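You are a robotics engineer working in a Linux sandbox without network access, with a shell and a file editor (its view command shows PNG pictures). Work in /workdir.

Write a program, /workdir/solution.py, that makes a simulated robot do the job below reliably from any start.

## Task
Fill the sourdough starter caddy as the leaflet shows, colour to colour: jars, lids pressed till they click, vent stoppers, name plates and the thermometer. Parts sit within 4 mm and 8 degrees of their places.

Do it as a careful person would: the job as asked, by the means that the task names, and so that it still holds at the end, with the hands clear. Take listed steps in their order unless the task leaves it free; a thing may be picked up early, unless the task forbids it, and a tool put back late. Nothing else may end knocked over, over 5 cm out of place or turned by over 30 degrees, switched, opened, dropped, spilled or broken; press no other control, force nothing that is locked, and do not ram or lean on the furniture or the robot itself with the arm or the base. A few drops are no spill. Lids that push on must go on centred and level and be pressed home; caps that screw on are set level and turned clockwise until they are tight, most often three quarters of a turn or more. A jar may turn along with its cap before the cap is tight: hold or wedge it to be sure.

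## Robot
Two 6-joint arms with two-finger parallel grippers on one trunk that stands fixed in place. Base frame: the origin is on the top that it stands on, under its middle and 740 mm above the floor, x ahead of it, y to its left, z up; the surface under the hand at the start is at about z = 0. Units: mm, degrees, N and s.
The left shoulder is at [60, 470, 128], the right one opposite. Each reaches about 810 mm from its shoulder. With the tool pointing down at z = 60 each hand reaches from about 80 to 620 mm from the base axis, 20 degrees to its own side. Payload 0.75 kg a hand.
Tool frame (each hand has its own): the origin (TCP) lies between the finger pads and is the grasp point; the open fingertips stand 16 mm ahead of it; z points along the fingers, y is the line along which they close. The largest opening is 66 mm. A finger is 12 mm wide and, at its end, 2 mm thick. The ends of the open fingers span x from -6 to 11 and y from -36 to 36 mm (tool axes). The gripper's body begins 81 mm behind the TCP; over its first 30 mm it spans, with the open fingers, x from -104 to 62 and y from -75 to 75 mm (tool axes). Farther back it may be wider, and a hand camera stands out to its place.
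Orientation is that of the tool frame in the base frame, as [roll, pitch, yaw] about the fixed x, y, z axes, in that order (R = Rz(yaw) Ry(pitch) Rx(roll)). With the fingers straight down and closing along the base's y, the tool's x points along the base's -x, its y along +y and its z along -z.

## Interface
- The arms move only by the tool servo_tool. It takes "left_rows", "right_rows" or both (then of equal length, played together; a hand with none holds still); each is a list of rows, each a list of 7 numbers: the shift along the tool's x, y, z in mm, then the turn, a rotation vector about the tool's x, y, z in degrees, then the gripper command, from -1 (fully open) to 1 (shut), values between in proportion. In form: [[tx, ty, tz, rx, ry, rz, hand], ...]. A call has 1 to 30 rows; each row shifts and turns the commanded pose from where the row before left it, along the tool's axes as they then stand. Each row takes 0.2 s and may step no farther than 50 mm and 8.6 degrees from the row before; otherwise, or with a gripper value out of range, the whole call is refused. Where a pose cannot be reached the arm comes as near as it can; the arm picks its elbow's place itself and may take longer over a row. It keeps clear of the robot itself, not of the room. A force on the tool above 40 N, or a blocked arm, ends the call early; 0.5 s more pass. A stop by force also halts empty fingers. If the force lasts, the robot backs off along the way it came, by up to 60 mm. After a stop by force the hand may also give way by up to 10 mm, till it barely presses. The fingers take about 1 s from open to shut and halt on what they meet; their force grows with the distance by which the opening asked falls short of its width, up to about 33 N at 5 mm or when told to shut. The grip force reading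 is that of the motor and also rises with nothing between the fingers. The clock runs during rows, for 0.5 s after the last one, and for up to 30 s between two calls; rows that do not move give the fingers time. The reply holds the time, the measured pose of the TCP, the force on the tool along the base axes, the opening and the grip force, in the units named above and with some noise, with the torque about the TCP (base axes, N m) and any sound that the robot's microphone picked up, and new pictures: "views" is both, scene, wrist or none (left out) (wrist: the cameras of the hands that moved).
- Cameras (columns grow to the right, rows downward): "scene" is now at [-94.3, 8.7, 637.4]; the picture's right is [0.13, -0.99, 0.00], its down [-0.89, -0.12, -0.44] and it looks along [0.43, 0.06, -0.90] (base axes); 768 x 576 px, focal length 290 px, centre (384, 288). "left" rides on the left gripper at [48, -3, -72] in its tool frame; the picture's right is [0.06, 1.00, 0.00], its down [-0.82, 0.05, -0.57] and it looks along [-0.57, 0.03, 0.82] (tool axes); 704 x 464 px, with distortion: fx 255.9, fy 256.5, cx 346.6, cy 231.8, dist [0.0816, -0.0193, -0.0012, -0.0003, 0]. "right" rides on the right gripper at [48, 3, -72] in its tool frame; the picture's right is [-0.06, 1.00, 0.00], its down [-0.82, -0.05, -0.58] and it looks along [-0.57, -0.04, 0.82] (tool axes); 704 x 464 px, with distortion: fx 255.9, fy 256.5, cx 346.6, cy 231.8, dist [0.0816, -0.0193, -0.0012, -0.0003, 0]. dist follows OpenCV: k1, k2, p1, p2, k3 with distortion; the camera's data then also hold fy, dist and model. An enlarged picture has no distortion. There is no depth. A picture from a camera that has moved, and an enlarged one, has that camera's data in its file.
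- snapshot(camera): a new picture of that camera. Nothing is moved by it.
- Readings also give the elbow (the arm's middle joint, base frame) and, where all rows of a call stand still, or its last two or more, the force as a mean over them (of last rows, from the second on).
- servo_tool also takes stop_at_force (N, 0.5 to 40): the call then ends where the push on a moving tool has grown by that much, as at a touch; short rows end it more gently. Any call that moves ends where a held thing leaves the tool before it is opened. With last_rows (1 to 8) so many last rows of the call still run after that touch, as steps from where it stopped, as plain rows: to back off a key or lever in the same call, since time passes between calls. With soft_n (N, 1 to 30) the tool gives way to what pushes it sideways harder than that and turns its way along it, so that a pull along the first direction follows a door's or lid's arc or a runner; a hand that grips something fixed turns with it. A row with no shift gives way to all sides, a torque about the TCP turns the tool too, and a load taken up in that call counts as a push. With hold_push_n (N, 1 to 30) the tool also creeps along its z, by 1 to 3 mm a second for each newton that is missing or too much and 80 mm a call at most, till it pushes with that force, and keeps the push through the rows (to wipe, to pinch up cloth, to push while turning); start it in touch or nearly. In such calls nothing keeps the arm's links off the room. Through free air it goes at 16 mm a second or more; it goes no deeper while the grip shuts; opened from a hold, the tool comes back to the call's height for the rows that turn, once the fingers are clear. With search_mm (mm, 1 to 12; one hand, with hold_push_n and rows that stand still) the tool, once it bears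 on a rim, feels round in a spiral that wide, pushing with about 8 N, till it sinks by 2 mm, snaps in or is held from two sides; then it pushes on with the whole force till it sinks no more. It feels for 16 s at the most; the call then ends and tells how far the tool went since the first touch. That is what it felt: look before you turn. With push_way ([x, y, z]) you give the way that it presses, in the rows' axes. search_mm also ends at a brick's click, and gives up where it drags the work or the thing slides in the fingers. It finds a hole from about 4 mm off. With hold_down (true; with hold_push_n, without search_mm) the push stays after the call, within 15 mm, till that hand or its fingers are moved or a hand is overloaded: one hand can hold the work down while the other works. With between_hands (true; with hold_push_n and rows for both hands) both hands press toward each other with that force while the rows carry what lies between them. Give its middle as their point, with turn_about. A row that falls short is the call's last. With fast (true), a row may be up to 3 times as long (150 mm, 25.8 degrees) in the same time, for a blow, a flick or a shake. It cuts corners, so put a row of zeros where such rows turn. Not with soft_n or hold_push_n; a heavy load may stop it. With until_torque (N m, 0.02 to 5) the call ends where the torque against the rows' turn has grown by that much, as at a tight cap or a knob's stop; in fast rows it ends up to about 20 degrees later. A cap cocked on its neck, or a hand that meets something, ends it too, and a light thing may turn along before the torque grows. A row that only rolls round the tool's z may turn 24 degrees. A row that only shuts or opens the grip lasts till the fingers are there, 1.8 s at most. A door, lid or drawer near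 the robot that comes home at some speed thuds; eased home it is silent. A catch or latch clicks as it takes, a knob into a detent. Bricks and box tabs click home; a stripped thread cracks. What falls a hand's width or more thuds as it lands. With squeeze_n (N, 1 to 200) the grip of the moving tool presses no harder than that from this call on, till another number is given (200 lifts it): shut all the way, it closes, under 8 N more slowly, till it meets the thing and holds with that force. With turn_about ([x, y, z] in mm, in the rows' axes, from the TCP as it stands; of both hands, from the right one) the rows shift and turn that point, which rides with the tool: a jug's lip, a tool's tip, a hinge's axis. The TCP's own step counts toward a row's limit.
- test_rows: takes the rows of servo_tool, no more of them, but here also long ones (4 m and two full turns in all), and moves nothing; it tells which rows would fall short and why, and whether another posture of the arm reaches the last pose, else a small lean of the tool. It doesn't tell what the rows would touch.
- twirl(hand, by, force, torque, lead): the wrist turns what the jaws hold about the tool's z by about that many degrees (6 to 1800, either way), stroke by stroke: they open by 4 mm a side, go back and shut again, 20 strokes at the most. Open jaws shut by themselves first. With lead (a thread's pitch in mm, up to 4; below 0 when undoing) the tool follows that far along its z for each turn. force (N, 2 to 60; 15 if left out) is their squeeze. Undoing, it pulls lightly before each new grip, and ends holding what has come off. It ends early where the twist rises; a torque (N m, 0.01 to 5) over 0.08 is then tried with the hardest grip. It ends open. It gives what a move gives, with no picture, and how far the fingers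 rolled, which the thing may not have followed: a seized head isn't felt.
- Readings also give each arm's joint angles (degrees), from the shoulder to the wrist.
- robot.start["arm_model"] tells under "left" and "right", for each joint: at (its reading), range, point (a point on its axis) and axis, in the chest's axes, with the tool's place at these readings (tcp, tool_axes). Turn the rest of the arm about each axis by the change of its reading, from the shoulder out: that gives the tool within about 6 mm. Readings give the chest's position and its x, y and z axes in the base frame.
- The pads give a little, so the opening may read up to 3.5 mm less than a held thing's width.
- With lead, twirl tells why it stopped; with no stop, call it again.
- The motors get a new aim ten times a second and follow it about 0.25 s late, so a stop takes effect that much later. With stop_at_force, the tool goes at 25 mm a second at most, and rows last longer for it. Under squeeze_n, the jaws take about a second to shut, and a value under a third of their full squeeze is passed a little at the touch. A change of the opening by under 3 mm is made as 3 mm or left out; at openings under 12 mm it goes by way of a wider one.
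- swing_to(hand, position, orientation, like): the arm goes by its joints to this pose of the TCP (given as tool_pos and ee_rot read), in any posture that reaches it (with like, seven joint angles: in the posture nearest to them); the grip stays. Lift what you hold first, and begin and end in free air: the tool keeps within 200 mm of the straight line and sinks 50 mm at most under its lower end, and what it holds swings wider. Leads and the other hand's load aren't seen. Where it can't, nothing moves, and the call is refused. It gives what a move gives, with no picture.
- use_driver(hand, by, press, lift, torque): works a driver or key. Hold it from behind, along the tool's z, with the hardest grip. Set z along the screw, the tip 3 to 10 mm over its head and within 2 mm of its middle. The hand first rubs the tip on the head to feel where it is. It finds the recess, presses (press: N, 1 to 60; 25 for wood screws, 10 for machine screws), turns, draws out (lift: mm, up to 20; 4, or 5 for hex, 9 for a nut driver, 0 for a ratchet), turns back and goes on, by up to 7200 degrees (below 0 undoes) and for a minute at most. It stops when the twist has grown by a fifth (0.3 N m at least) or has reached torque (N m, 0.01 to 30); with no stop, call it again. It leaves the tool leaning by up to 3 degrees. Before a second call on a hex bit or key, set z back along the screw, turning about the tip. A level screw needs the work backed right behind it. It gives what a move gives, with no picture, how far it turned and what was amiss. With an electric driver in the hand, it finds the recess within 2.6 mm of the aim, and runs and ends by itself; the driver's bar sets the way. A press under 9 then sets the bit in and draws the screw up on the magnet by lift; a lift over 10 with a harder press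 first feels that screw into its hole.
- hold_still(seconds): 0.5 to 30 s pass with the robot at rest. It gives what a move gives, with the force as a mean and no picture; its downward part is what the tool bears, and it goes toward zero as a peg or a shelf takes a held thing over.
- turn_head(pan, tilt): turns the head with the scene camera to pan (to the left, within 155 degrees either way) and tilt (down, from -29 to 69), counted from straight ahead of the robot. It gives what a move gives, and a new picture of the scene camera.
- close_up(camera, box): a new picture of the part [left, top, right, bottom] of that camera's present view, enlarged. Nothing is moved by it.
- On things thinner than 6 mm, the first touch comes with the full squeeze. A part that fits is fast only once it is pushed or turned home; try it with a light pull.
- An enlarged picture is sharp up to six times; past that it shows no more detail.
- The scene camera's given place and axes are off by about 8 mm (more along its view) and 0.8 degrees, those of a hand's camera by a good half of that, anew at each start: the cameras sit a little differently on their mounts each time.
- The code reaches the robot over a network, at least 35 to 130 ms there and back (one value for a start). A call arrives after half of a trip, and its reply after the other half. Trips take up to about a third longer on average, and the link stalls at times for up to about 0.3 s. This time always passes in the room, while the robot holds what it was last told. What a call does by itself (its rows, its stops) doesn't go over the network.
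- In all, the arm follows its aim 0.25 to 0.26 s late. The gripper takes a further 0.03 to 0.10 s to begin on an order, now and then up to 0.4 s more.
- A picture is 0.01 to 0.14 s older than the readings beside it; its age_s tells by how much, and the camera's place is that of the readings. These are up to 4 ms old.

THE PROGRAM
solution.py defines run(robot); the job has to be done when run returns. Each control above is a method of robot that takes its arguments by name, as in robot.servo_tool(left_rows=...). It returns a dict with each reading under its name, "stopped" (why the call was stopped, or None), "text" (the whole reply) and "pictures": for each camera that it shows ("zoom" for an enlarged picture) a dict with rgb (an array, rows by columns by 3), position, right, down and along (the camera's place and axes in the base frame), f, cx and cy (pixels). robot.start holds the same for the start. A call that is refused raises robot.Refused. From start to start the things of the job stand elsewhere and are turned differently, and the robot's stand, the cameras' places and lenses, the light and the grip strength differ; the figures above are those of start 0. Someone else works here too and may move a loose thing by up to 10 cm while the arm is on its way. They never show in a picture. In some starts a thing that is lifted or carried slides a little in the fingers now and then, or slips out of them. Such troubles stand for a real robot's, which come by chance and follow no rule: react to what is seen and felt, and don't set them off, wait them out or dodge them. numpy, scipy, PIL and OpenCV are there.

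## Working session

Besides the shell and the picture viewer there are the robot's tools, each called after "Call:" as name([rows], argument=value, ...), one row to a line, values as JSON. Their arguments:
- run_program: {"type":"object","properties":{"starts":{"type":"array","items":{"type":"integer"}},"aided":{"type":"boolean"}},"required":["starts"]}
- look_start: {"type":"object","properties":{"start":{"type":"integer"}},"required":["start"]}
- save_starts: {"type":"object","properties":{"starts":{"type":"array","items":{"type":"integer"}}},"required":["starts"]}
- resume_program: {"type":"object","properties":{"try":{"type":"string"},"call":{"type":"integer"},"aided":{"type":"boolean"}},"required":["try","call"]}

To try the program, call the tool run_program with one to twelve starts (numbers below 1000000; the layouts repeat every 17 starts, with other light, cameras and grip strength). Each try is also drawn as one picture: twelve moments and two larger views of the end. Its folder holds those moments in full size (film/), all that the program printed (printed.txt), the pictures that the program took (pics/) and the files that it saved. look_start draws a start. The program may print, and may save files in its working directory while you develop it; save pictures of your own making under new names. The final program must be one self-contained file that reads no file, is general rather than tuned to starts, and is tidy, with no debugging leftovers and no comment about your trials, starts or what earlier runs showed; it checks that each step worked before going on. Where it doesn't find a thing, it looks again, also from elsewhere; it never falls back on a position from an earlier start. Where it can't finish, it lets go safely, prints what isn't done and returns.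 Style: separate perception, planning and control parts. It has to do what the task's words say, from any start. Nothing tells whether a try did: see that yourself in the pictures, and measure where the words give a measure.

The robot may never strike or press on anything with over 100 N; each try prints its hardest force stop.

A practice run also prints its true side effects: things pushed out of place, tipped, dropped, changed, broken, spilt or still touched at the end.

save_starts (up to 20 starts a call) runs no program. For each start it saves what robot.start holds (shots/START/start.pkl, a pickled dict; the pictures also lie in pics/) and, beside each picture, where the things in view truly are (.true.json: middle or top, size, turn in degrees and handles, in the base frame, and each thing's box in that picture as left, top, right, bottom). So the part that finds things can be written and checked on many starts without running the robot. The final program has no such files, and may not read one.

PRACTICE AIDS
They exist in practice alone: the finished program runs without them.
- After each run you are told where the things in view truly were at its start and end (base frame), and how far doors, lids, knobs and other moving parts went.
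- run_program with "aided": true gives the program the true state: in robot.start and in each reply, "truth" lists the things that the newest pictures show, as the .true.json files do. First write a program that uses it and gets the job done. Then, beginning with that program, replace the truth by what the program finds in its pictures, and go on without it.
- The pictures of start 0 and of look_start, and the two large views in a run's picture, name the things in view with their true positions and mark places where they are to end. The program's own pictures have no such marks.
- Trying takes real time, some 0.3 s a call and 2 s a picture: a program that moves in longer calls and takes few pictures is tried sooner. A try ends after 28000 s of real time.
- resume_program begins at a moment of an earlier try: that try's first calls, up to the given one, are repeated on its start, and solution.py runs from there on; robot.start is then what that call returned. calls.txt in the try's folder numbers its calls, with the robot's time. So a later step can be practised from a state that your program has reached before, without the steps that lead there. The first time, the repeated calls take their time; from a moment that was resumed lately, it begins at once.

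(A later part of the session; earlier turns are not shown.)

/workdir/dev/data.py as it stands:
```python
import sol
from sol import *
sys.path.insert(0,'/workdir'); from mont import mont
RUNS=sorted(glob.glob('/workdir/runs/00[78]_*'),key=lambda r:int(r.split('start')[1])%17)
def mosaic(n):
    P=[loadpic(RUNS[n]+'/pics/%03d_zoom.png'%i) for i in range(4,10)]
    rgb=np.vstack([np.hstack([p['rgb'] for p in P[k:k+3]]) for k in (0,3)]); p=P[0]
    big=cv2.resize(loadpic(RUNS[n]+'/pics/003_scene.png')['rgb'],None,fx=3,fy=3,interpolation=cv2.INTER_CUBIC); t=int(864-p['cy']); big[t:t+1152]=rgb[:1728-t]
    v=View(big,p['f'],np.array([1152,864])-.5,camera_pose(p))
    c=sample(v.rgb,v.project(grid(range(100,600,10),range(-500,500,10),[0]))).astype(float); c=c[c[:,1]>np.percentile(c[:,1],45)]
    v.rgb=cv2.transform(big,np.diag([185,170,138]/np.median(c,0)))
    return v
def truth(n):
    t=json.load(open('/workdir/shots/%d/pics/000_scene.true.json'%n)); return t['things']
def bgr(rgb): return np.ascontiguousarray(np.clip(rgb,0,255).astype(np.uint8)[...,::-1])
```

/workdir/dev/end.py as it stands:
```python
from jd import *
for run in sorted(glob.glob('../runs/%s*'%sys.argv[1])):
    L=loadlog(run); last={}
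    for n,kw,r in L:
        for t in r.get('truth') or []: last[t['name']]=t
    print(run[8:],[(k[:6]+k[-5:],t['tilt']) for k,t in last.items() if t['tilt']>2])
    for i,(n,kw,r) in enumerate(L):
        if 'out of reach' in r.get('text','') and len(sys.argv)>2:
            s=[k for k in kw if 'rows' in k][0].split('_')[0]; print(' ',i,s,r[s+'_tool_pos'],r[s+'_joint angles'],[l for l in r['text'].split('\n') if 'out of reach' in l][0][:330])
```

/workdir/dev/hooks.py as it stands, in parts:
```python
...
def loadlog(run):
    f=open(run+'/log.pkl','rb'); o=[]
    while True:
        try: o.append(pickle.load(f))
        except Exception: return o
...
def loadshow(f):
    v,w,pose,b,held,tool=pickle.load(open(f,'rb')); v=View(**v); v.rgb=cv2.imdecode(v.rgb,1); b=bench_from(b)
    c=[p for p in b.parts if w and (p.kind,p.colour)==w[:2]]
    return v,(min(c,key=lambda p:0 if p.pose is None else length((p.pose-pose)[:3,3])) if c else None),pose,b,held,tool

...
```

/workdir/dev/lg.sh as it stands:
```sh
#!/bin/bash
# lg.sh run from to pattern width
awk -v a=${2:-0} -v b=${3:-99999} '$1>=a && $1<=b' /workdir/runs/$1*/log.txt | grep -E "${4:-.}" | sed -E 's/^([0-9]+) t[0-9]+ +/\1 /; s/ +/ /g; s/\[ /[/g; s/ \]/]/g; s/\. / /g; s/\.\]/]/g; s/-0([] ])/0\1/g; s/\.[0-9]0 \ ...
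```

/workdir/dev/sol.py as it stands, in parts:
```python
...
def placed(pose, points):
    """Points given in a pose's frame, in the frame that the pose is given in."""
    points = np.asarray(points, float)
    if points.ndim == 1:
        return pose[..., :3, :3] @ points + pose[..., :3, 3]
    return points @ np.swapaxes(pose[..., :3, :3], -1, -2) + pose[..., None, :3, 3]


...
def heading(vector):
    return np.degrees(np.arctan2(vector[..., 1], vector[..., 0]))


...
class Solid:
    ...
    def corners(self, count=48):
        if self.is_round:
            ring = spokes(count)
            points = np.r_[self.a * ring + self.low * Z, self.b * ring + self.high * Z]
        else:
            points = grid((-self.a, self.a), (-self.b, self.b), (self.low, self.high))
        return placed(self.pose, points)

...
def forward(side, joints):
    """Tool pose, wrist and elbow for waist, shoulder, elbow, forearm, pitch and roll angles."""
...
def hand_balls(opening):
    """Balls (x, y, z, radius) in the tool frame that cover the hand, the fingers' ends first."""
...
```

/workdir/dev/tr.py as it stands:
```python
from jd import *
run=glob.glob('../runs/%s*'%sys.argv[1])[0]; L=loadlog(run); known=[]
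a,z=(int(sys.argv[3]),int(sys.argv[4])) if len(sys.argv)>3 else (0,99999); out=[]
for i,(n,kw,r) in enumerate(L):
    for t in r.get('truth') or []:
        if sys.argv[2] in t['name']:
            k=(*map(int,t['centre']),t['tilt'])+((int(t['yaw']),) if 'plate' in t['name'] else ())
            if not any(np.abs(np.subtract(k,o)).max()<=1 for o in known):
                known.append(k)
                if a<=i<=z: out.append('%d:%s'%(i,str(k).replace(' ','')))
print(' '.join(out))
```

Call:
run_program(starts=[820111,820112,820104,800112,800100,800101,810110], aided=true)

```text
start 820111: the program ran to its end; ended at 1432 s after 1233 calls; force stops 0; side effects: none; picture: runs/025_start820111/film.png
truly, at the start (base frame, mm): starter caddy middle [238.0, 33.0, 32.0], turned -147.0 degrees; rye starter jar middle [121.0, 241.0, 39.0], turned -118.0 degrees; vent stopper middle [178.0, -363.0, 13.0], turned 126.0 degrees; rye name plate middle [239.0, 337.0, 28.0], turned -96.0 degrees; wheat starter jar middle [328.0, 497.0, 49.0], turned 95.0 degrees; vent stopper middle [309.0, -488.0, 13.0], turned -98.0 degrees; wheat name plate middle [304.0, 430.0, 28.0], turned -96.0 degrees; spelt starter jar middle [496.0, 390.0, 49.0], turned 9.0 degrees; vent stopper middle [403.0, -300.0, 23.0], turned -174.0 degrees; spelt name plate middle [250.0, 436.0, 28.0], turned -96.0 degrees; barley starter jar middle [527.0, 50.0, 39.0], turned -6.0 degrees; vent stopper middle [492.0, -240.0, 23.0], turned -49.0 degrees; barley name plate middle [294.0, 331.0, 28.0], turned -96.0 degrees; dial thermometer middle [374.0, -356.0, 20.0], turned 123.0 degrees; red jar lid middle [473.0, -31.0, 9.0], turned -22.0 degrees; yellow jar lid middle [137.0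, -199.0, 9.0], turned 137.0 degrees
truly, at the end (base frame, mm): starter caddy middle [238.0, 33.0, 32.0], turned -147.0 degrees; rye starter jar middle [343.0, 92.0, 63.0], turned -50.0 degrees; vent stopper middle [276.0, 48.0, 111.0], turned 44.0 degrees; rye name plate middle [312.0, 140.0, 42.0], turned -147.0 degrees; wheat starter jar middle [276.0, 47.0, 63.0], turned -31.0 degrees; vent stopper middle [343.0, 93.0, 111.0], turned 104.0 degrees; wheat name plate middle [245.0, 97.0, 42.0], turned -147.0 degrees; spelt starter jar middle [209.0, 4.0, 63.0], turned -53.0 degrees; vent stopper middle [209.0, 4.0, 111.0], turned -3.0 degrees; spelt name plate middle [178.0, 52.0, 42.0], turned -147.0 degrees; barley starter jar middle [142.0, -40.0, 63.0], turned -105.0 degrees; vent stopper middle [142.0, -40.0, 111.0], turned -25.0 degrees; barley name plate middle [110.0, 9.0, 42.0], turned -147.0 degrees; dial thermometer middle [269.0, -14.0, 83.0], turned -158.0 degrees; red jar lid middle [343.0, 92.0, 100.0], turned 101.0 degrees; yellow jar lid middle [276.0, 47.0, 100.0], turned 115.0 degrees
While placing the stopper: the stopper does not go in
While placing the stopper: the caddy cannot be made out
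The caddy is filled.

start 820112: the program ran to its end; ended at 1541 s after 1237 calls; force stops 0; side effects: none; picture: runs/025_start820112/film.png
truly, at the start (base frame, mm): starter caddy middle [263.0, -7.0, 32.0], turned -83.0 degrees; rye starter jar middle [338.0, 453.0, 49.0], turned 25.0 degrees; vent stopper middle [494.0, -347.0, 13.0], turned 155.0 degrees; rye name plate middle [240.0, 271.0, 28.0], turned -87.0 degrees; wheat starter jar middle [104.0, 308.0, 39.0], turned 66.0 degrees; vent stopper middle [392.0, -42.0, 13.0], turned -41.0 degrees; wheat name plate middle [289.0, 374.0, 28.0], turned -87.0 degrees; spelt starter jar middle [499.0, 390.0, 49.0], turned 136.0 degrees; vent stopper middle [386.0, -485.0, 13.0], turned 78.0 degrees; spelt name plate middle [234.0, 370.0, 28.0], turned -87.0 degrees; barley starter jar middle [111.0, 170.0, 39.0], turned -21.0 degrees; vent stopper middle [467.0, -278.0, 13.0], turned 49.0 degrees; barley name plate middle [295.0, 274.0, 28.0], turned -87.0 degrees; dial thermometer middle [281.0, -299.0, 20.0], turned 5.0 degrees; red jar lid middle [313.0, -550.0, 9.0], turned -74.0 degrees; yellow jar lid middle [163.0, -295.0, 19.0], turned -63.0 degrees
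truly, at the end (base frame, mm): starter caddy middle [263.0, -7.0, 32.0], turned -83.0 degrees; rye starter jar middle [255.0, 113.0, 63.0], turned -31.0 degrees; vent stopper middle [266.0, 33.0, 111.0], turned -165.0 degrees; rye name plate middle [198.0, 106.0, 42.0], turned -82.0 degrees; wheat starter jar middle [266.0, 34.0, 63.0], turned 73.0 degrees; vent stopper middle [286.0, -124.0, 111.0], turned -22.0 degrees; wheat name plate middle [208.0, 27.0, 42.0], turned -83.0 degrees; spelt starter jar middle [276.0, -45.0, 63.0], turned 88.0 degrees; vent stopper middle [255.0, 114.0, 111.0], turned 137.0 degrees; spelt name plate middle [218.0, -53.0, 42.0], turned -83.0 degrees; barley starter jar middle [286.0, -124.0, 63.0], turned 34.0 degrees; vent stopper middle [276.0, -45.0, 111.0], turned 25.0 degrees; barley name plate middle [228.0, -132.0, 42.0], turned -83.0 degrees; dial thermometer middle [318.0, 0.0, 83.0], turned -131.0 degrees; red jar lid middle [255.0, 113.0, 100.0], turned -178.0 degrees; yellow jar lid middle [266.0, 34.0, 100.0], turned -147.0 degrees
While placing the stopper: the caddy cannot be made out
While placing the stopper: the stopper is not where it was
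The caddy is filled.

start 820104: the program ran to its end; ended at 1935 s after 1567 calls; force stops 0; side effects: none; picture: runs/025_start820104/film.png
truly, at the start (base frame, mm): starter caddy middle [241.0, -46.0, 32.0], turned 4.0 degrees; rye starter jar middle [116.0, 184.0, 43.0], turned 92.0 degrees; vent stopper middle [249.0, -517.0, 23.0], turned -46.0 degrees; rye name plate middle [171.0, 184.0, 28.0], turned -91.0 degrees; wheat starter jar middle [441.0, 293.0, 49.0], turned 24.0 degrees; vent stopper middle [476.0, -205.0, 13.0], turned -41.0 degrees; wheat name plate middle [228.0, 283.0, 28.0], turned -91.0 degrees; spelt starter jar middle [461.0, 42.0, 39.0], turned 40.0 degrees; vent stopper middle [453.0, -247.0, 13.0], turned 4.0 degrees; spelt name plate middle [173.0, 284.0, 28.0], turned -91.0 degrees; barley starter jar middle [377.0, 129.0, 49.0], turned -178.0 degrees; vent stopper middle [259.0, -622.0, 13.0], turned 48.0 degrees; barley name plate middle [226.0, 183.0, 28.0], turned -91.0 degrees; dial thermometer middle [222.0, -247.0, 10.0], turned 83.0 degrees; red jar lid middle [504.0, -534.0, 19.0], turned -45.0 degrees; yellow jar lid middle [379.0, -606.0, 9.0], turned 61.0 degrees
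truly, at the end (base frame, mm): starter caddy middle [241.0, -46.0, 32.0], turned 4.0 degrees; rye starter jar middle [120.0, -45.0, 63.0], turned -42.0 degrees; vent stopper middle [120.0, -45.0, 111.0], turned 164.0 degrees; rye name plate middle [125.0, -104.0, 42.0], turned 3.0 degrees; wheat starter jar middle [200.0, -40.0, 63.0], turned -134.0 degrees; vent stopper middle [280.0, -35.0, 111.0], turned -55.0 degrees; wheat name plate middle [204.0, -99.0, 42.0], turned 4.0 degrees; spelt starter jar middle [280.0, -36.0, 63.0], turned 66.0 degrees; vent stopper middle [201.0, -41.0, 111.0], turned 50.0 degrees; spelt name plate middle [284.0, -93.0, 42.0], turned 4.0 degrees; barley starter jar middle [360.0, -30.0, 63.0], turned 33.0 degrees; vent stopper middle [527.0, -240.0, 9.0], turned -42.0 degrees; barley name plate middle [364.0, -88.0, 42.0], turned 4.0 degrees; dial thermometer middle [238.0, 9.0, 83.0], turned 72.0 degrees; red jar lid middle [120.0, -45.0, 100.0], turned 43.0 degrees; yellow jar lid middle [200.0, -40.0, 100.0], turned 171.0 degrees
While placing the stopper: the fingers met something on their way to the stopper
While placing the stopper: the fingers met something on their way to the stopper
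While placing the stopper: the fingers met something on their way to the stopper
While placing the stopper: the caddy cannot be made out
While placing the stopper: the fingers met something on their way to the stopper
While placing the stopper: the fingers met something on their way to the stopper
While placing the stopper: the fingers met something on their way to the stopper
While placing the stopper: the fingers met something on their way to the stopper
While placing the stopper: the fingers missed the stopper
While placing the stopper: the stopper does not go in
While placing the stopper: the stopper is not where it was
Not done: stopper

start 800112: the program ran to its end; ended at 1450 s after 1096 calls; force stops 0; side effects: none; picture: runs/025_start800112/film.png
truly, at the start (base frame, mm): starter caddy middle [241.0, -46.0, 32.0], turned 4.0 degrees; rye starter jar middle [116.0, 184.0, 43.0], turned 92.0 degrees; vent stopper middle [249.0, -518.0, 23.0], turned -46.0 degrees; rye name plate middle [171.0, 184.0, 28.0], turned -91.0 degrees; wheat starter jar middle [441.0, 293.0, 49.0], turned 24.0 degrees; vent stopper middle [476.0, -205.0, 13.0], turned -41.0 degrees; wheat name plate middle [228.0, 283.0, 28.0], turned -91.0 degrees; spelt starter jar middle [461.0, 42.0, 39.0], turned 40.0 degrees; vent stopper middle [453.0, -247.0, 13.0], turned 3.0 degrees; spelt name plate middle [173.0, 284.0, 28.0], turned -91.0 degrees; barley starter jar middle [377.0, 129.0, 49.0], turned -178.0 degrees; vent stopper middle [259.0, -622.0, 13.0], turned 48.0 degrees; barley name plate middle [226.0, 183.0, 28.0], turned -91.0 degrees; dial thermometer middle [222.0, -247.0, 10.0], turned 83.0 degrees; red jar lid middle [504.0, -534.0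, 19.0], turned -45.0 degrees; yellow jar lid middle [379.0, -606.0, 9.0], turned 61.0 degrees
truly, at the end (base frame, mm): starter caddy middle [241.0, -46.0, 32.0], turned 4.0 degrees; rye starter jar middle [121.0, -46.0, 63.0], turned -144.0 degrees; vent stopper middle [120.0, -46.0, 111.0], turned 44.0 degrees; rye name plate middle [125.0, -103.0, 42.0], turned 4.0 degrees; wheat starter jar middle [201.0, -41.0, 63.0], turned -19.0 degrees; vent stopper middle [281.0, -35.0, 111.0], turned -10.0 degrees; wheat name plate middle [205.0, -98.0, 42.0], turned 4.0 degrees; spelt starter jar middle [280.0, -35.0, 63.0], turned 51.0 degrees; vent stopper middle [201.0, -41.0, 111.0], turned 45.0 degrees; spelt name plate middle [285.0, -93.0, 42.0], turned 4.0 degrees; barley starter jar middle [361.0, -31.0, 63.0], turned -176.0 degrees; vent stopper middle [361.0, -31.0, 111.0], turned 152.0 degrees; barley name plate middle [364.0, -88.0, 42.0], turned 4.0 degrees; dial thermometer middle [237.0, 8.0, 83.0], turned 75.0 degrees; red jar lid middle [121.0, -46.0, 100.0], turned 39.0 degrees; yellow jar lid middle [201.0, -41.0, 100.0], turned -178.0 degrees
While placing the blue jar: the blue jar is not where it was
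The caddy is filled.

start 800100: the program ran to its end; ended at 1789 s after 1471 calls; force stops 0; side effects: none; picture: runs/025_start800100/film.png
truly, at the start (base frame, mm): starter caddy middle [330.0, 126.0, 32.0], turned -84.0 degrees; rye starter jar middle [422.0, 584.0, 49.0], turned -19.0 degrees; vent stopper middle [319.0, -199.0, 23.0], turned 159.0 degrees; rye name plate middle [195.0, 453.0, 28.0], turned -103.0 degrees; wheat starter jar middle [564.0, 454.0, 39.0], turned 122.0 degrees; vent stopper middle [401.0, -199.0, 23.0], turned 164.0 degrees; wheat name plate middle [271.0, 539.0, 28.0], turned -103.0 degrees; spelt starter jar middle [70.0, 195.0, 39.0], turned 116.0 degrees; vent stopper middle [208.0, -251.0, 23.0], turned -9.0 degrees; spelt name plate middle [217.0, 551.0, 28.0], turned -103.0 degrees; barley starter jar middle [246.0, 689.0, 26.0], turned 175.0 degrees; vent stopper middle [139.0, -202.0, 9.0], turned -105.0 degrees; barley name plate middle [249.0, 441.0, 28.0], turned -103.0 degrees; dial thermometer middle [150.0, -82.0, 10.0], turned 31.0 degrees; red jar lid middle [205.0, -394.0, 9.0], turned -13.0 degrees; yellow jar lid middle [480.0, 94.0, 9.0], turned 109.0 degrees
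truly, at the end (base frame, mm): starter caddy middle [330.0, 126.0, 32.0], turned -84.0 degrees; rye starter jar middle [325.0, 246.0, 63.0], turned -81.0 degrees; vent stopper middle [352.0, 8.0, 111.0], turned 174.0 degrees; rye name plate middle [195.0, 453.0, 28.0], turned -103.0 degrees; wheat starter jar middle [334.0, 166.0, 63.0], turned 71.0 degrees; vent stopper middle [343.0, 86.0, 111.0], turned 169.0 degrees; wheat name plate middle [276.0, 159.0, 42.0], turned -84.0 degrees; spelt starter jar middle [343.0, 87.0, 63.0], turned 154.0 degrees; vent stopper middle [325.0, 246.0, 111.0], turned 33.0 degrees; spelt name plate middle [285.0, 80.0, 42.0], turned -84.0 degrees; barley starter jar middle [352.0, 8.0, 63.0], turned -15.0 degrees; vent stopper middle [334.0, 166.0, 111.0], turned 2.0 degrees; barley name plate middle [294.0, 2.0, 42.0], turned -83.0 degrees; dial thermometer middle [384.0, 132.0, 83.0], turned -107.0 degrees; red jar lid middle [325.0, 246.0, 100.0], turned -93.0 degrees; yellow jar lid middle [334.0, 166.0, 100.0], turned 88.0 degrees
While placing the blue jar: the blue jar does not go in
While placing the red lid: the red lid is not where it was
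While placing the red lid: the arm fell short
While practising: the arm fell short
While placing the red plate: the arm fell short
While placing the red plate: the arm fell short
While placing the red plate: the arm fell short
While placing the red plate: the arm fell short
While placing the red plate: the arm fell short
While placing the red plate: the arm fell short
While placing the red plate: the arm fell short
While placing the red plate: the arm fell short
While placing the red plate: the arm fell short
While placing the red plate: the arm fell short
While placing the red plate: the arm fell short
Not done: red plate

start 800101: the program ran to its end; ended at 1301 s after 1024 calls; force stops 0; side effects: none; picture: runs/025_start800101/film.png
truly, at the start (base frame, mm): starter caddy middle [323.0, -118.0, 32.0], turned -90.0 degrees; rye starter jar middle [430.0, 392.0, 44.0], turned -163.0 degrees; vent stopper middle [221.0, -290.0, 13.0], turned 45.0 degrees; rye name plate middle [209.0, 163.0, 28.0], turned -84.0 degrees; wheat starter jar middle [407.0, 224.0, 49.0], turned -158.0 degrees; vent stopper middle [174.0, -160.0, 13.0], turned 159.0 degrees; wheat name plate middle [253.0, 268.0, 28.0], turned -84.0 degrees; spelt starter jar middle [315.0, 350.0, 49.0], turned -172.0 degrees; vent stopper middle [406.0, -325.0, 23.0], turned -177.0 degrees; spelt name plate middle [198.0, 262.0, 28.0], turned -84.0 degrees; barley starter jar middle [498.0, -36.0, 39.0], turned -134.0 degrees; vent stopper middle [217.0, -371.0, 23.0], turned -175.0 degrees; barley name plate middle [264.0, 169.0, 28.0], turned -84.0 degrees; dial thermometer middle [310.0, -321.0, 15.0], turned -75.0 degrees; red jar lid middle [378.0, -568.0,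 19.0], turned 126.0 degrees; yellow jar lid middle [553.0, -328.0, 9.0], turned 124.0 degrees
truly, at the end (base frame, mm): starter caddy middle [323.0, -118.0, 32.0], turned -90.0 degrees; rye starter jar middle [331.0, 2.0, 63.0], turned 48.0 degrees; vent stopper middle [331.0, -157.0, 111.0], turned 108.0 degrees; rye name plate middle [273.0, 3.0, 42.0], turned -90.0 degrees; wheat starter jar middle [331.0, -78.0, 63.0], turned -8.0 degrees; vent stopper middle [331.0, -238.0, 111.0], turned 135.0 degrees; wheat name plate middle [273.0, -78.0, 42.0], turned -90.0 degrees; spelt starter jar middle [331.0, -158.0, 63.0], turned 101.0 degrees; vent stopper middle [332.0, -78.0, 111.0], turned -148.0 degrees; spelt name plate middle [273.0, -157.0, 42.0], turned -90.0 degrees; barley starter jar middle [331.0, -237.0, 63.0], turned -46.0 degrees; vent stopper middle [331.0, 3.0, 111.0], turned 66.0 degrees; barley name plate middle [273.0, -238.0, 42.0], turned -90.0 degrees; dial thermometer middle [377.0, -118.0, 83.0], turned -127.0 degrees; red jar lid middle [331.0, 2.0, 100.0], turned -151.0 degrees; yellow jar lid middle [331.0, -78.0, 100.0], turned 159.0 degrees
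The caddy is filled.

start 810110: the program ran to its end; ended at 1521 s after 1121 calls; force stops 1, the hardest at 51 N; side effects: none; picture: runs/025_start810110/film.png
truly, at the start (base frame, mm): starter caddy middle [218.0, 143.0, 32.0], turned -1.0 degrees; rye starter jar middle [428.0, 613.0, 44.0], turned -49.0 degrees; vent stopper middle [107.0, -75.0, 13.0], turned 150.0 degrees; rye name plate middle [189.0, 398.0, 28.0], turned -88.0 degrees; wheat starter jar middle [383.0, 490.0, 49.0], turned -106.0 degrees; vent stopper middle [264.0, -29.0, 13.0], turned -138.0 degrees; wheat name plate middle [240.0, 500.0, 28.0], turned -88.0 degrees; spelt starter jar middle [366.0, 359.0, 49.0], turned -116.0 degrees; vent stopper middle [487.0, -325.0, 13.0], turned -9.0 degrees; spelt name plate middle [185.0, 498.0, 28.0], turned -88.0 degrees; barley starter jar middle [92.0, 291.0, 39.0], turned -13.0 degrees; vent stopper middle [258.0, -256.0, 23.0], turned 42.0 degrees; barley name plate middle [244.0, 400.0, 28.0], turned -88.0 degrees; dial thermometer middle [256.0, -410.0, 10.0], turned -80.0 degrees; red jar lid middle [110.0, -321.0, 9.0], turned 178.0 degrees; yellow jar lid middle [89.0, -176.0, 9.0], turned -142.0 degrees
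truly, at the end (base frame, mm): starter caddy middle [218.0, 143.0, 32.0], turned -1.0 degrees; rye starter jar middle [98.0, 154.0, 63.0], turned -56.0 degrees; vent stopper middle [337.0, 148.0, 111.0], turned -139.0 degrees; rye name plate middle [97.0, 96.0, 42.0], turned -1.0 degrees; wheat starter jar middle [178.0, 151.0, 63.0], turned -174.0 degrees; vent stopper middle [258.0, 150.0, 111.0], turned -133.0 degrees; wheat name plate middle [177.0, 93.0, 42.0], turned -1.0 degrees; spelt starter jar middle [258.0, 149.0, 63.0], turned -131.0 degrees; vent stopper middle [98.0, 153.0, 111.0], turned 30.0 degrees; spelt name plate middle [257.0, 92.0, 42.0], turned -1.0 degrees; barley starter jar middle [338.0, 147.0, 63.0], turned -131.0 degrees; vent stopper middle [178.0, 151.0, 111.0], turned 119.0 degrees; barley name plate middle [337.0, 90.0, 42.0], turned -1.0 degrees; dial thermometer middle [219.0, 197.0, 83.0], turned -42.0 degrees; red jar lid middle [98.0, 154.0, 100.0], turned -31.0 degrees; yellow jar lid middle [178.0, 151.0, 100.0], turned 136.0 degrees
While placing the blue jar: the blue jar is not where it was
While placing the thermometer: stopped in row 29 (right hand): the force on the tool passed its limit at 51 N (the readings are from after the stop); the commanded pose is now the measured one
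While placing the thermometer: the thermometer is not where it was
The caddy is filled.
```

```bash
cd /workdir/dev; python3 end.py 025 v | sed 's/hand out of reach, approached as far as the arm can//' | cut -c1-230 | head -16; ./lg.sh 025_start800100 0 9999 'plan red (plate|lid)' 150 | head -8; n=$(grep "TROUBLE stopped" ../runs/025_start810110/log.txt | head -1 | cut -d' ' -f1); ./lg.sh 025_start810110 $((n-22)) $((n+45)) . 330 | grep -v survey | cut -c1-330 | head -32; python3 tr.py 025_start810110 thermo | cut -c1-400
```

```text
025_start800100 []
  420 left [107.6, 12.0, 27.3] [85.7, 26.9, 0.0, 91.4, -4.4, 59.7, 0.3] left : row 4 (row 4: the arm would meet the robot's body; short by 4.0 mm and 0.0 degrees)
  1133 left [199.4, 458.9, 48.4] [10.9, -34.6, 0.0, 157.2, -5.5, 55.4, -2.0] left : row 1 (row 1: the arm would meet the robot's body; short by 8.0 mm and 1.0 degrees)
  1163 left [199.9, 458.1, 49.6] [11.0, -34.4, 0.0, 156.8, -5.2, 55.8, -2.3] left : row 1 (row 1: the arm would meet the robot's body; short by 9.0 mm and 2.0 degrees)
  1182 left [199.4, 458.1, 48.7] [10.7, -34.5, 0.0, 157.0, -5.0, 55.6, -2.6] left : row 5 (row 5: the arm would meet the robot's body; short by 3.0 mm and 0.0 degrees)
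  1201 left [199.5, 457.4, 49.9] [11.2, -35.1, 0.0, 157.0, -5.1, 55.8, -2.2] left : row 5 (row 5: the arm would meet the robot's body; short by 3.0 mm and 0.0 degrees)
  1236 left [199.8, 458.9, 50.2] [10.6, -34.4, 0.0, 156.6, -5.1, 56.2, -2.6] left : row 1 (row 1: the arm would meet the robot's body; short by 9.0 mm and 2.0 degrees)
  1256 left [200.3, 458.2, 48.8] [11.2, -34.2, 0.0, 156.8, -5.5, 55.7, -2.0] left : row 1 (row 1: the arm would meet the robot's body; short by 9.0 mm and 1.0 degrees)
  1276 left [199.7, 458.8, 49.7] [11.2, -35.0, 0.0, 157.0, -5.6, 55.8, -1.8] left : row 1 (row 1: the arm would meet the robot's body; short by 9.0 mm and 3.0 degrees)
  1295 left [200.7, 458.2, 49.1] [10.9, -34.5, 0.0, 156.9, -5.3, 55.4, -2.3] left : row 5 (row 5: the arm would meet the robot's body; short by 3.0 mm and 0.0 degrees)
  1355 left [199.7, 458.5, 49.2] [10.6, -34.7, 0.0, 157.0, -5.0, 55.6, -3.3] left : row 1 (row 1: the arm would meet the robot's body; short by 7.0 mm and 1.0 degrees)
  1374 left [200.4, 458.2, 47.9] [10.9, -33.4, 0.0, 156.6, -5.1, 55.7, -2.9] left : row 5 (row 5: the arm would meet the robot's body; short by 3.0 mm and 0.0 degrees)
  1393 left [200.5, 458.7, 48.9] [10.7, -34.2, 0.0, 156.8, -5.2, 55.6, -2.6] left : row 5 (row 5: the arm would meet the robot's body; short by 3.0 mm and 0.0 degrees)
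  1413 left [200.2, 457.6, 49.0] [11.4, -34.5, 0.0, 156.9, -5.5, 55.6, -1.6] left : row 1 (row 1: the arm would meet the robot's body; short by 7.0 mm and 1.0 degrees)
025_start800101 []
025_start800112 []
374 plan red lid 13.99 [(77, [120.0, 20.0], 'R', 16), (1, [338.0, 239.0], 'L', 0)]
390 plan red lid 14.53 [(77, [120.0, 20.0], 'R', 24), (1, [338.0, 239.0], 'L', 0)]
412 plan red lid 6.88 [(1, [338.0, 239.0], 'L', 0)]
433 plan red lid 6 [(1, [338.0, 239.0], 'L', 0)]
1126 plan red plate inf []
1126 plan red plate 42.31 [(2, [281.0, 233.0], 'L', 0), (284, [400.0, 380.0], 'L', 56), (1, [213.0, 328.0], 'L', -90)]
1126 plan red plate 42.31 [(2, [281.0, 233.0], 'L', 0), (284, [400.0, 380.0], 'L', 56), (1, [213.0, 328.0], 'L', -90)]
1156 plan red plate 9.44 [(1, [281.0, 233.0], 'L', 0)]
999 poised [0.3 1 -4] 2.20
1002 lower 0.4/8N 0.3/11N p0.3 [0.5 1.2 0.3 0.2 0.1 0]
1004 in hand 0.79 62 [-0.4 0 -0.1 0.1 -2 0.1] w 51.00 T[1.4 1.2 0.1] tilt 2/0
1004 height [0.4 1.6 0.7 2.1 -0.1 -0.1]
1007 inspect 0.96 75 [0.2 0.3 0.1 1.4 -0.3 0] T[1 -0.4 -0.6] tilt 0/0
1019 bench jr=0 jy=1 jg=2 jb=3 lr=0 ly=1 lg=2 lb=3 pr=0 py=1 pg=2 pb=3 s=1 s=3 s=2 s=0 t(770,-346,14/79)
1019 TASK thermometer 0
1019 plan thermometer inf []
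1019 plan thermometer inf []
1019 drag 4.25 [-21.2 21.2 0 0 0 0]
1021 TROUBLE stopped in row 29 (right hand): the force on the tool passed its limit at 51 N (the readings are from after the stop); the commanded pose is now the measured one 
1034 bench jr=0 jy=1 jg=2 jb=3 lr=0 ly=1 lg=2 lb=3 pr=0 py=1 pg=2 pb=3 s=1 s=3 s=2 s=0 t(770,-346,14/79)
1034 TASK thermometer 0
1034 plan thermometer inf []
1034 plan thermometer inf []
1034 drag 5.24 [-21.2 21.2 0 0 0 0]
1037 nearby 0.41 [-2.4 -29.7 -2.5 -2 2.6 -14.8]
1037 TROUBLE the thermometer is not where it was 
1050 None [('the', 0.92, [253.0, -413.0]), ('the', 0.66, [758.0, -502.0]), ('the', 0.63, [752.0, -485.0])]
1050 bench jr=0 jy=1 jg=2 jb=3 lr=0 ly=1 lg=2 lb=3 pr=0 py=1 pg=2 pb=3 s=1 s=3 s=2 s=0 t(253,-413,10/82)
1050 TASK thermometer 0
1050 plan thermometer 15.38 [(16, [280.0, -40.0], 'R', 105), (1, [223.0, 196.0], 'L', 80)]
1053 nearby 0.81 [-0.9 1.5 2 -0.2 1.6 0.4]
1055 second look 0.83 [1 0.1 -2.7 0 0.1 0] T[3.3 0.2 -0.7] tilt 80/82
1055 settle 0 [-0.6 0.7 -5.8] [-0.1 -0.2 0.3]
1058 settle 2 .. [-0.7 -0.4 0] [0.1 -0.1 0]
1059 gripped 32.20 25.00 0.50
1062 in hand 1.00 321.38 [1.4 -0.1 -2.4 -0.1 -2.1 0.4] w 32.20 T[2.9 0.7 3.3] tilt 82/82
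1062 put 0.71 True
1064 in hand 0.99 307.05 [0.2 0 -0.6 0.1 -0.1 -0.2] w 32.20 T[1.6 0.1 4.3] tilt 82/82
1065 settle 0 [0.4 1.4 -2.3] [0.1 0 -0.3]
0:(256,-410,10,82) 1060:(255,-409,24,82) 1061:(254,-412,75,82) 1063:(278,-35,70,82) 1065:(278,-40,16,82) 1066:(279,-37,14,83) 1067:(279,-36,12,82) 1068:(278,-37,10,82) 1084:(279,-37,23,82) 1085:(278,-37,77,82) 1087:(221,195,150,1) 1088:(219,196,145,0) 1091:(220,196,135,1) 1094:(221,195,129,2) 1095:(219,196,127,1) 1096:(219,198,119,1) 1097:(219,197,110,0) 1098:(219,197,100,0) 1099:(219,198,92,0) 11
```

```bash
cd /workdir/dev; grep -m2 "'the'" ../runs/025_start810110/log.txt | cut -c1-200; cat > _t.py <<'EOF'
from jd import *
L=loadlog('../runs/025_start810110'); r=L[1021][2]; print([r['right_'+k] for k in ('tool_pos','ee_rot','contact_force','joint angles')])
v,p,pose,b,h,t=loadshow(sorted(glob.glob('../runs/025_start810110/o/*near.pkl'))[-1]); print('table',b.table.corners().min(0),b.table.corners().max(0),'leaflet',b.leaflet[:3,3],heading(b.leaflet[:3,0]))
q=np.delete(r['right_joint angles'],2); T,w,e=forward('right',q); B=hand_balls(50); P=placed(T,B[:,:3]); print(w,(P+B[:,3:]).max(0),(P-B[:,3:]).min(0))
D=pickle.load(open('../runs/021_start12/self.pkl','rb')); ok=[d for d in D if 'short' not in d[2].split('\n')[0] or 'no row' in d[2]]
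print(set(d[2][:60] for d in D[:30]))
bad=np.array(["robot's body" in d[2] for d in D]); Q=np.array([d[1] for d in D]); print(bad.sum(),'max elbow ok',np.sort(Q[~bad,2])[-5:])
EOF
python3 _t.py
```

```text
14 t4 None [('the', 0.73, [770.0, -346.0]), ('the', 0.69, [246.0, -409.0]), ('the', 0.68, [763.0, -368.0])]
1050 t1420 None [('the', 0.92, [253.0, -413.0]), ('the', 0.66, [758.0, -502.0]), ('the', 0.63, [752.0, -485.0])]
[[756.1, -395.1, 134.1], [-178.4, -43.6, -10.2], [6.2, 0.3, 7.8], [9.5, 49.6, 0.0, 40.2, -16.0, 49.0, -154.9]]
table [-132. -572.  -30.] [768. 728.   0.] leaflet [544.5 -13.2   0. ] -3.3386439537013928
[ 619.3 -376.4  278.1] [ 777.5 -306.8  277. ] [ 593.8 -465.   120.9]
{'left hand would fall short: row 4 (row 4: the arm would meet', 'every row is in reach'}
286 max elbow ok [163.8 164.2 164.3 164.5 166. ]
```

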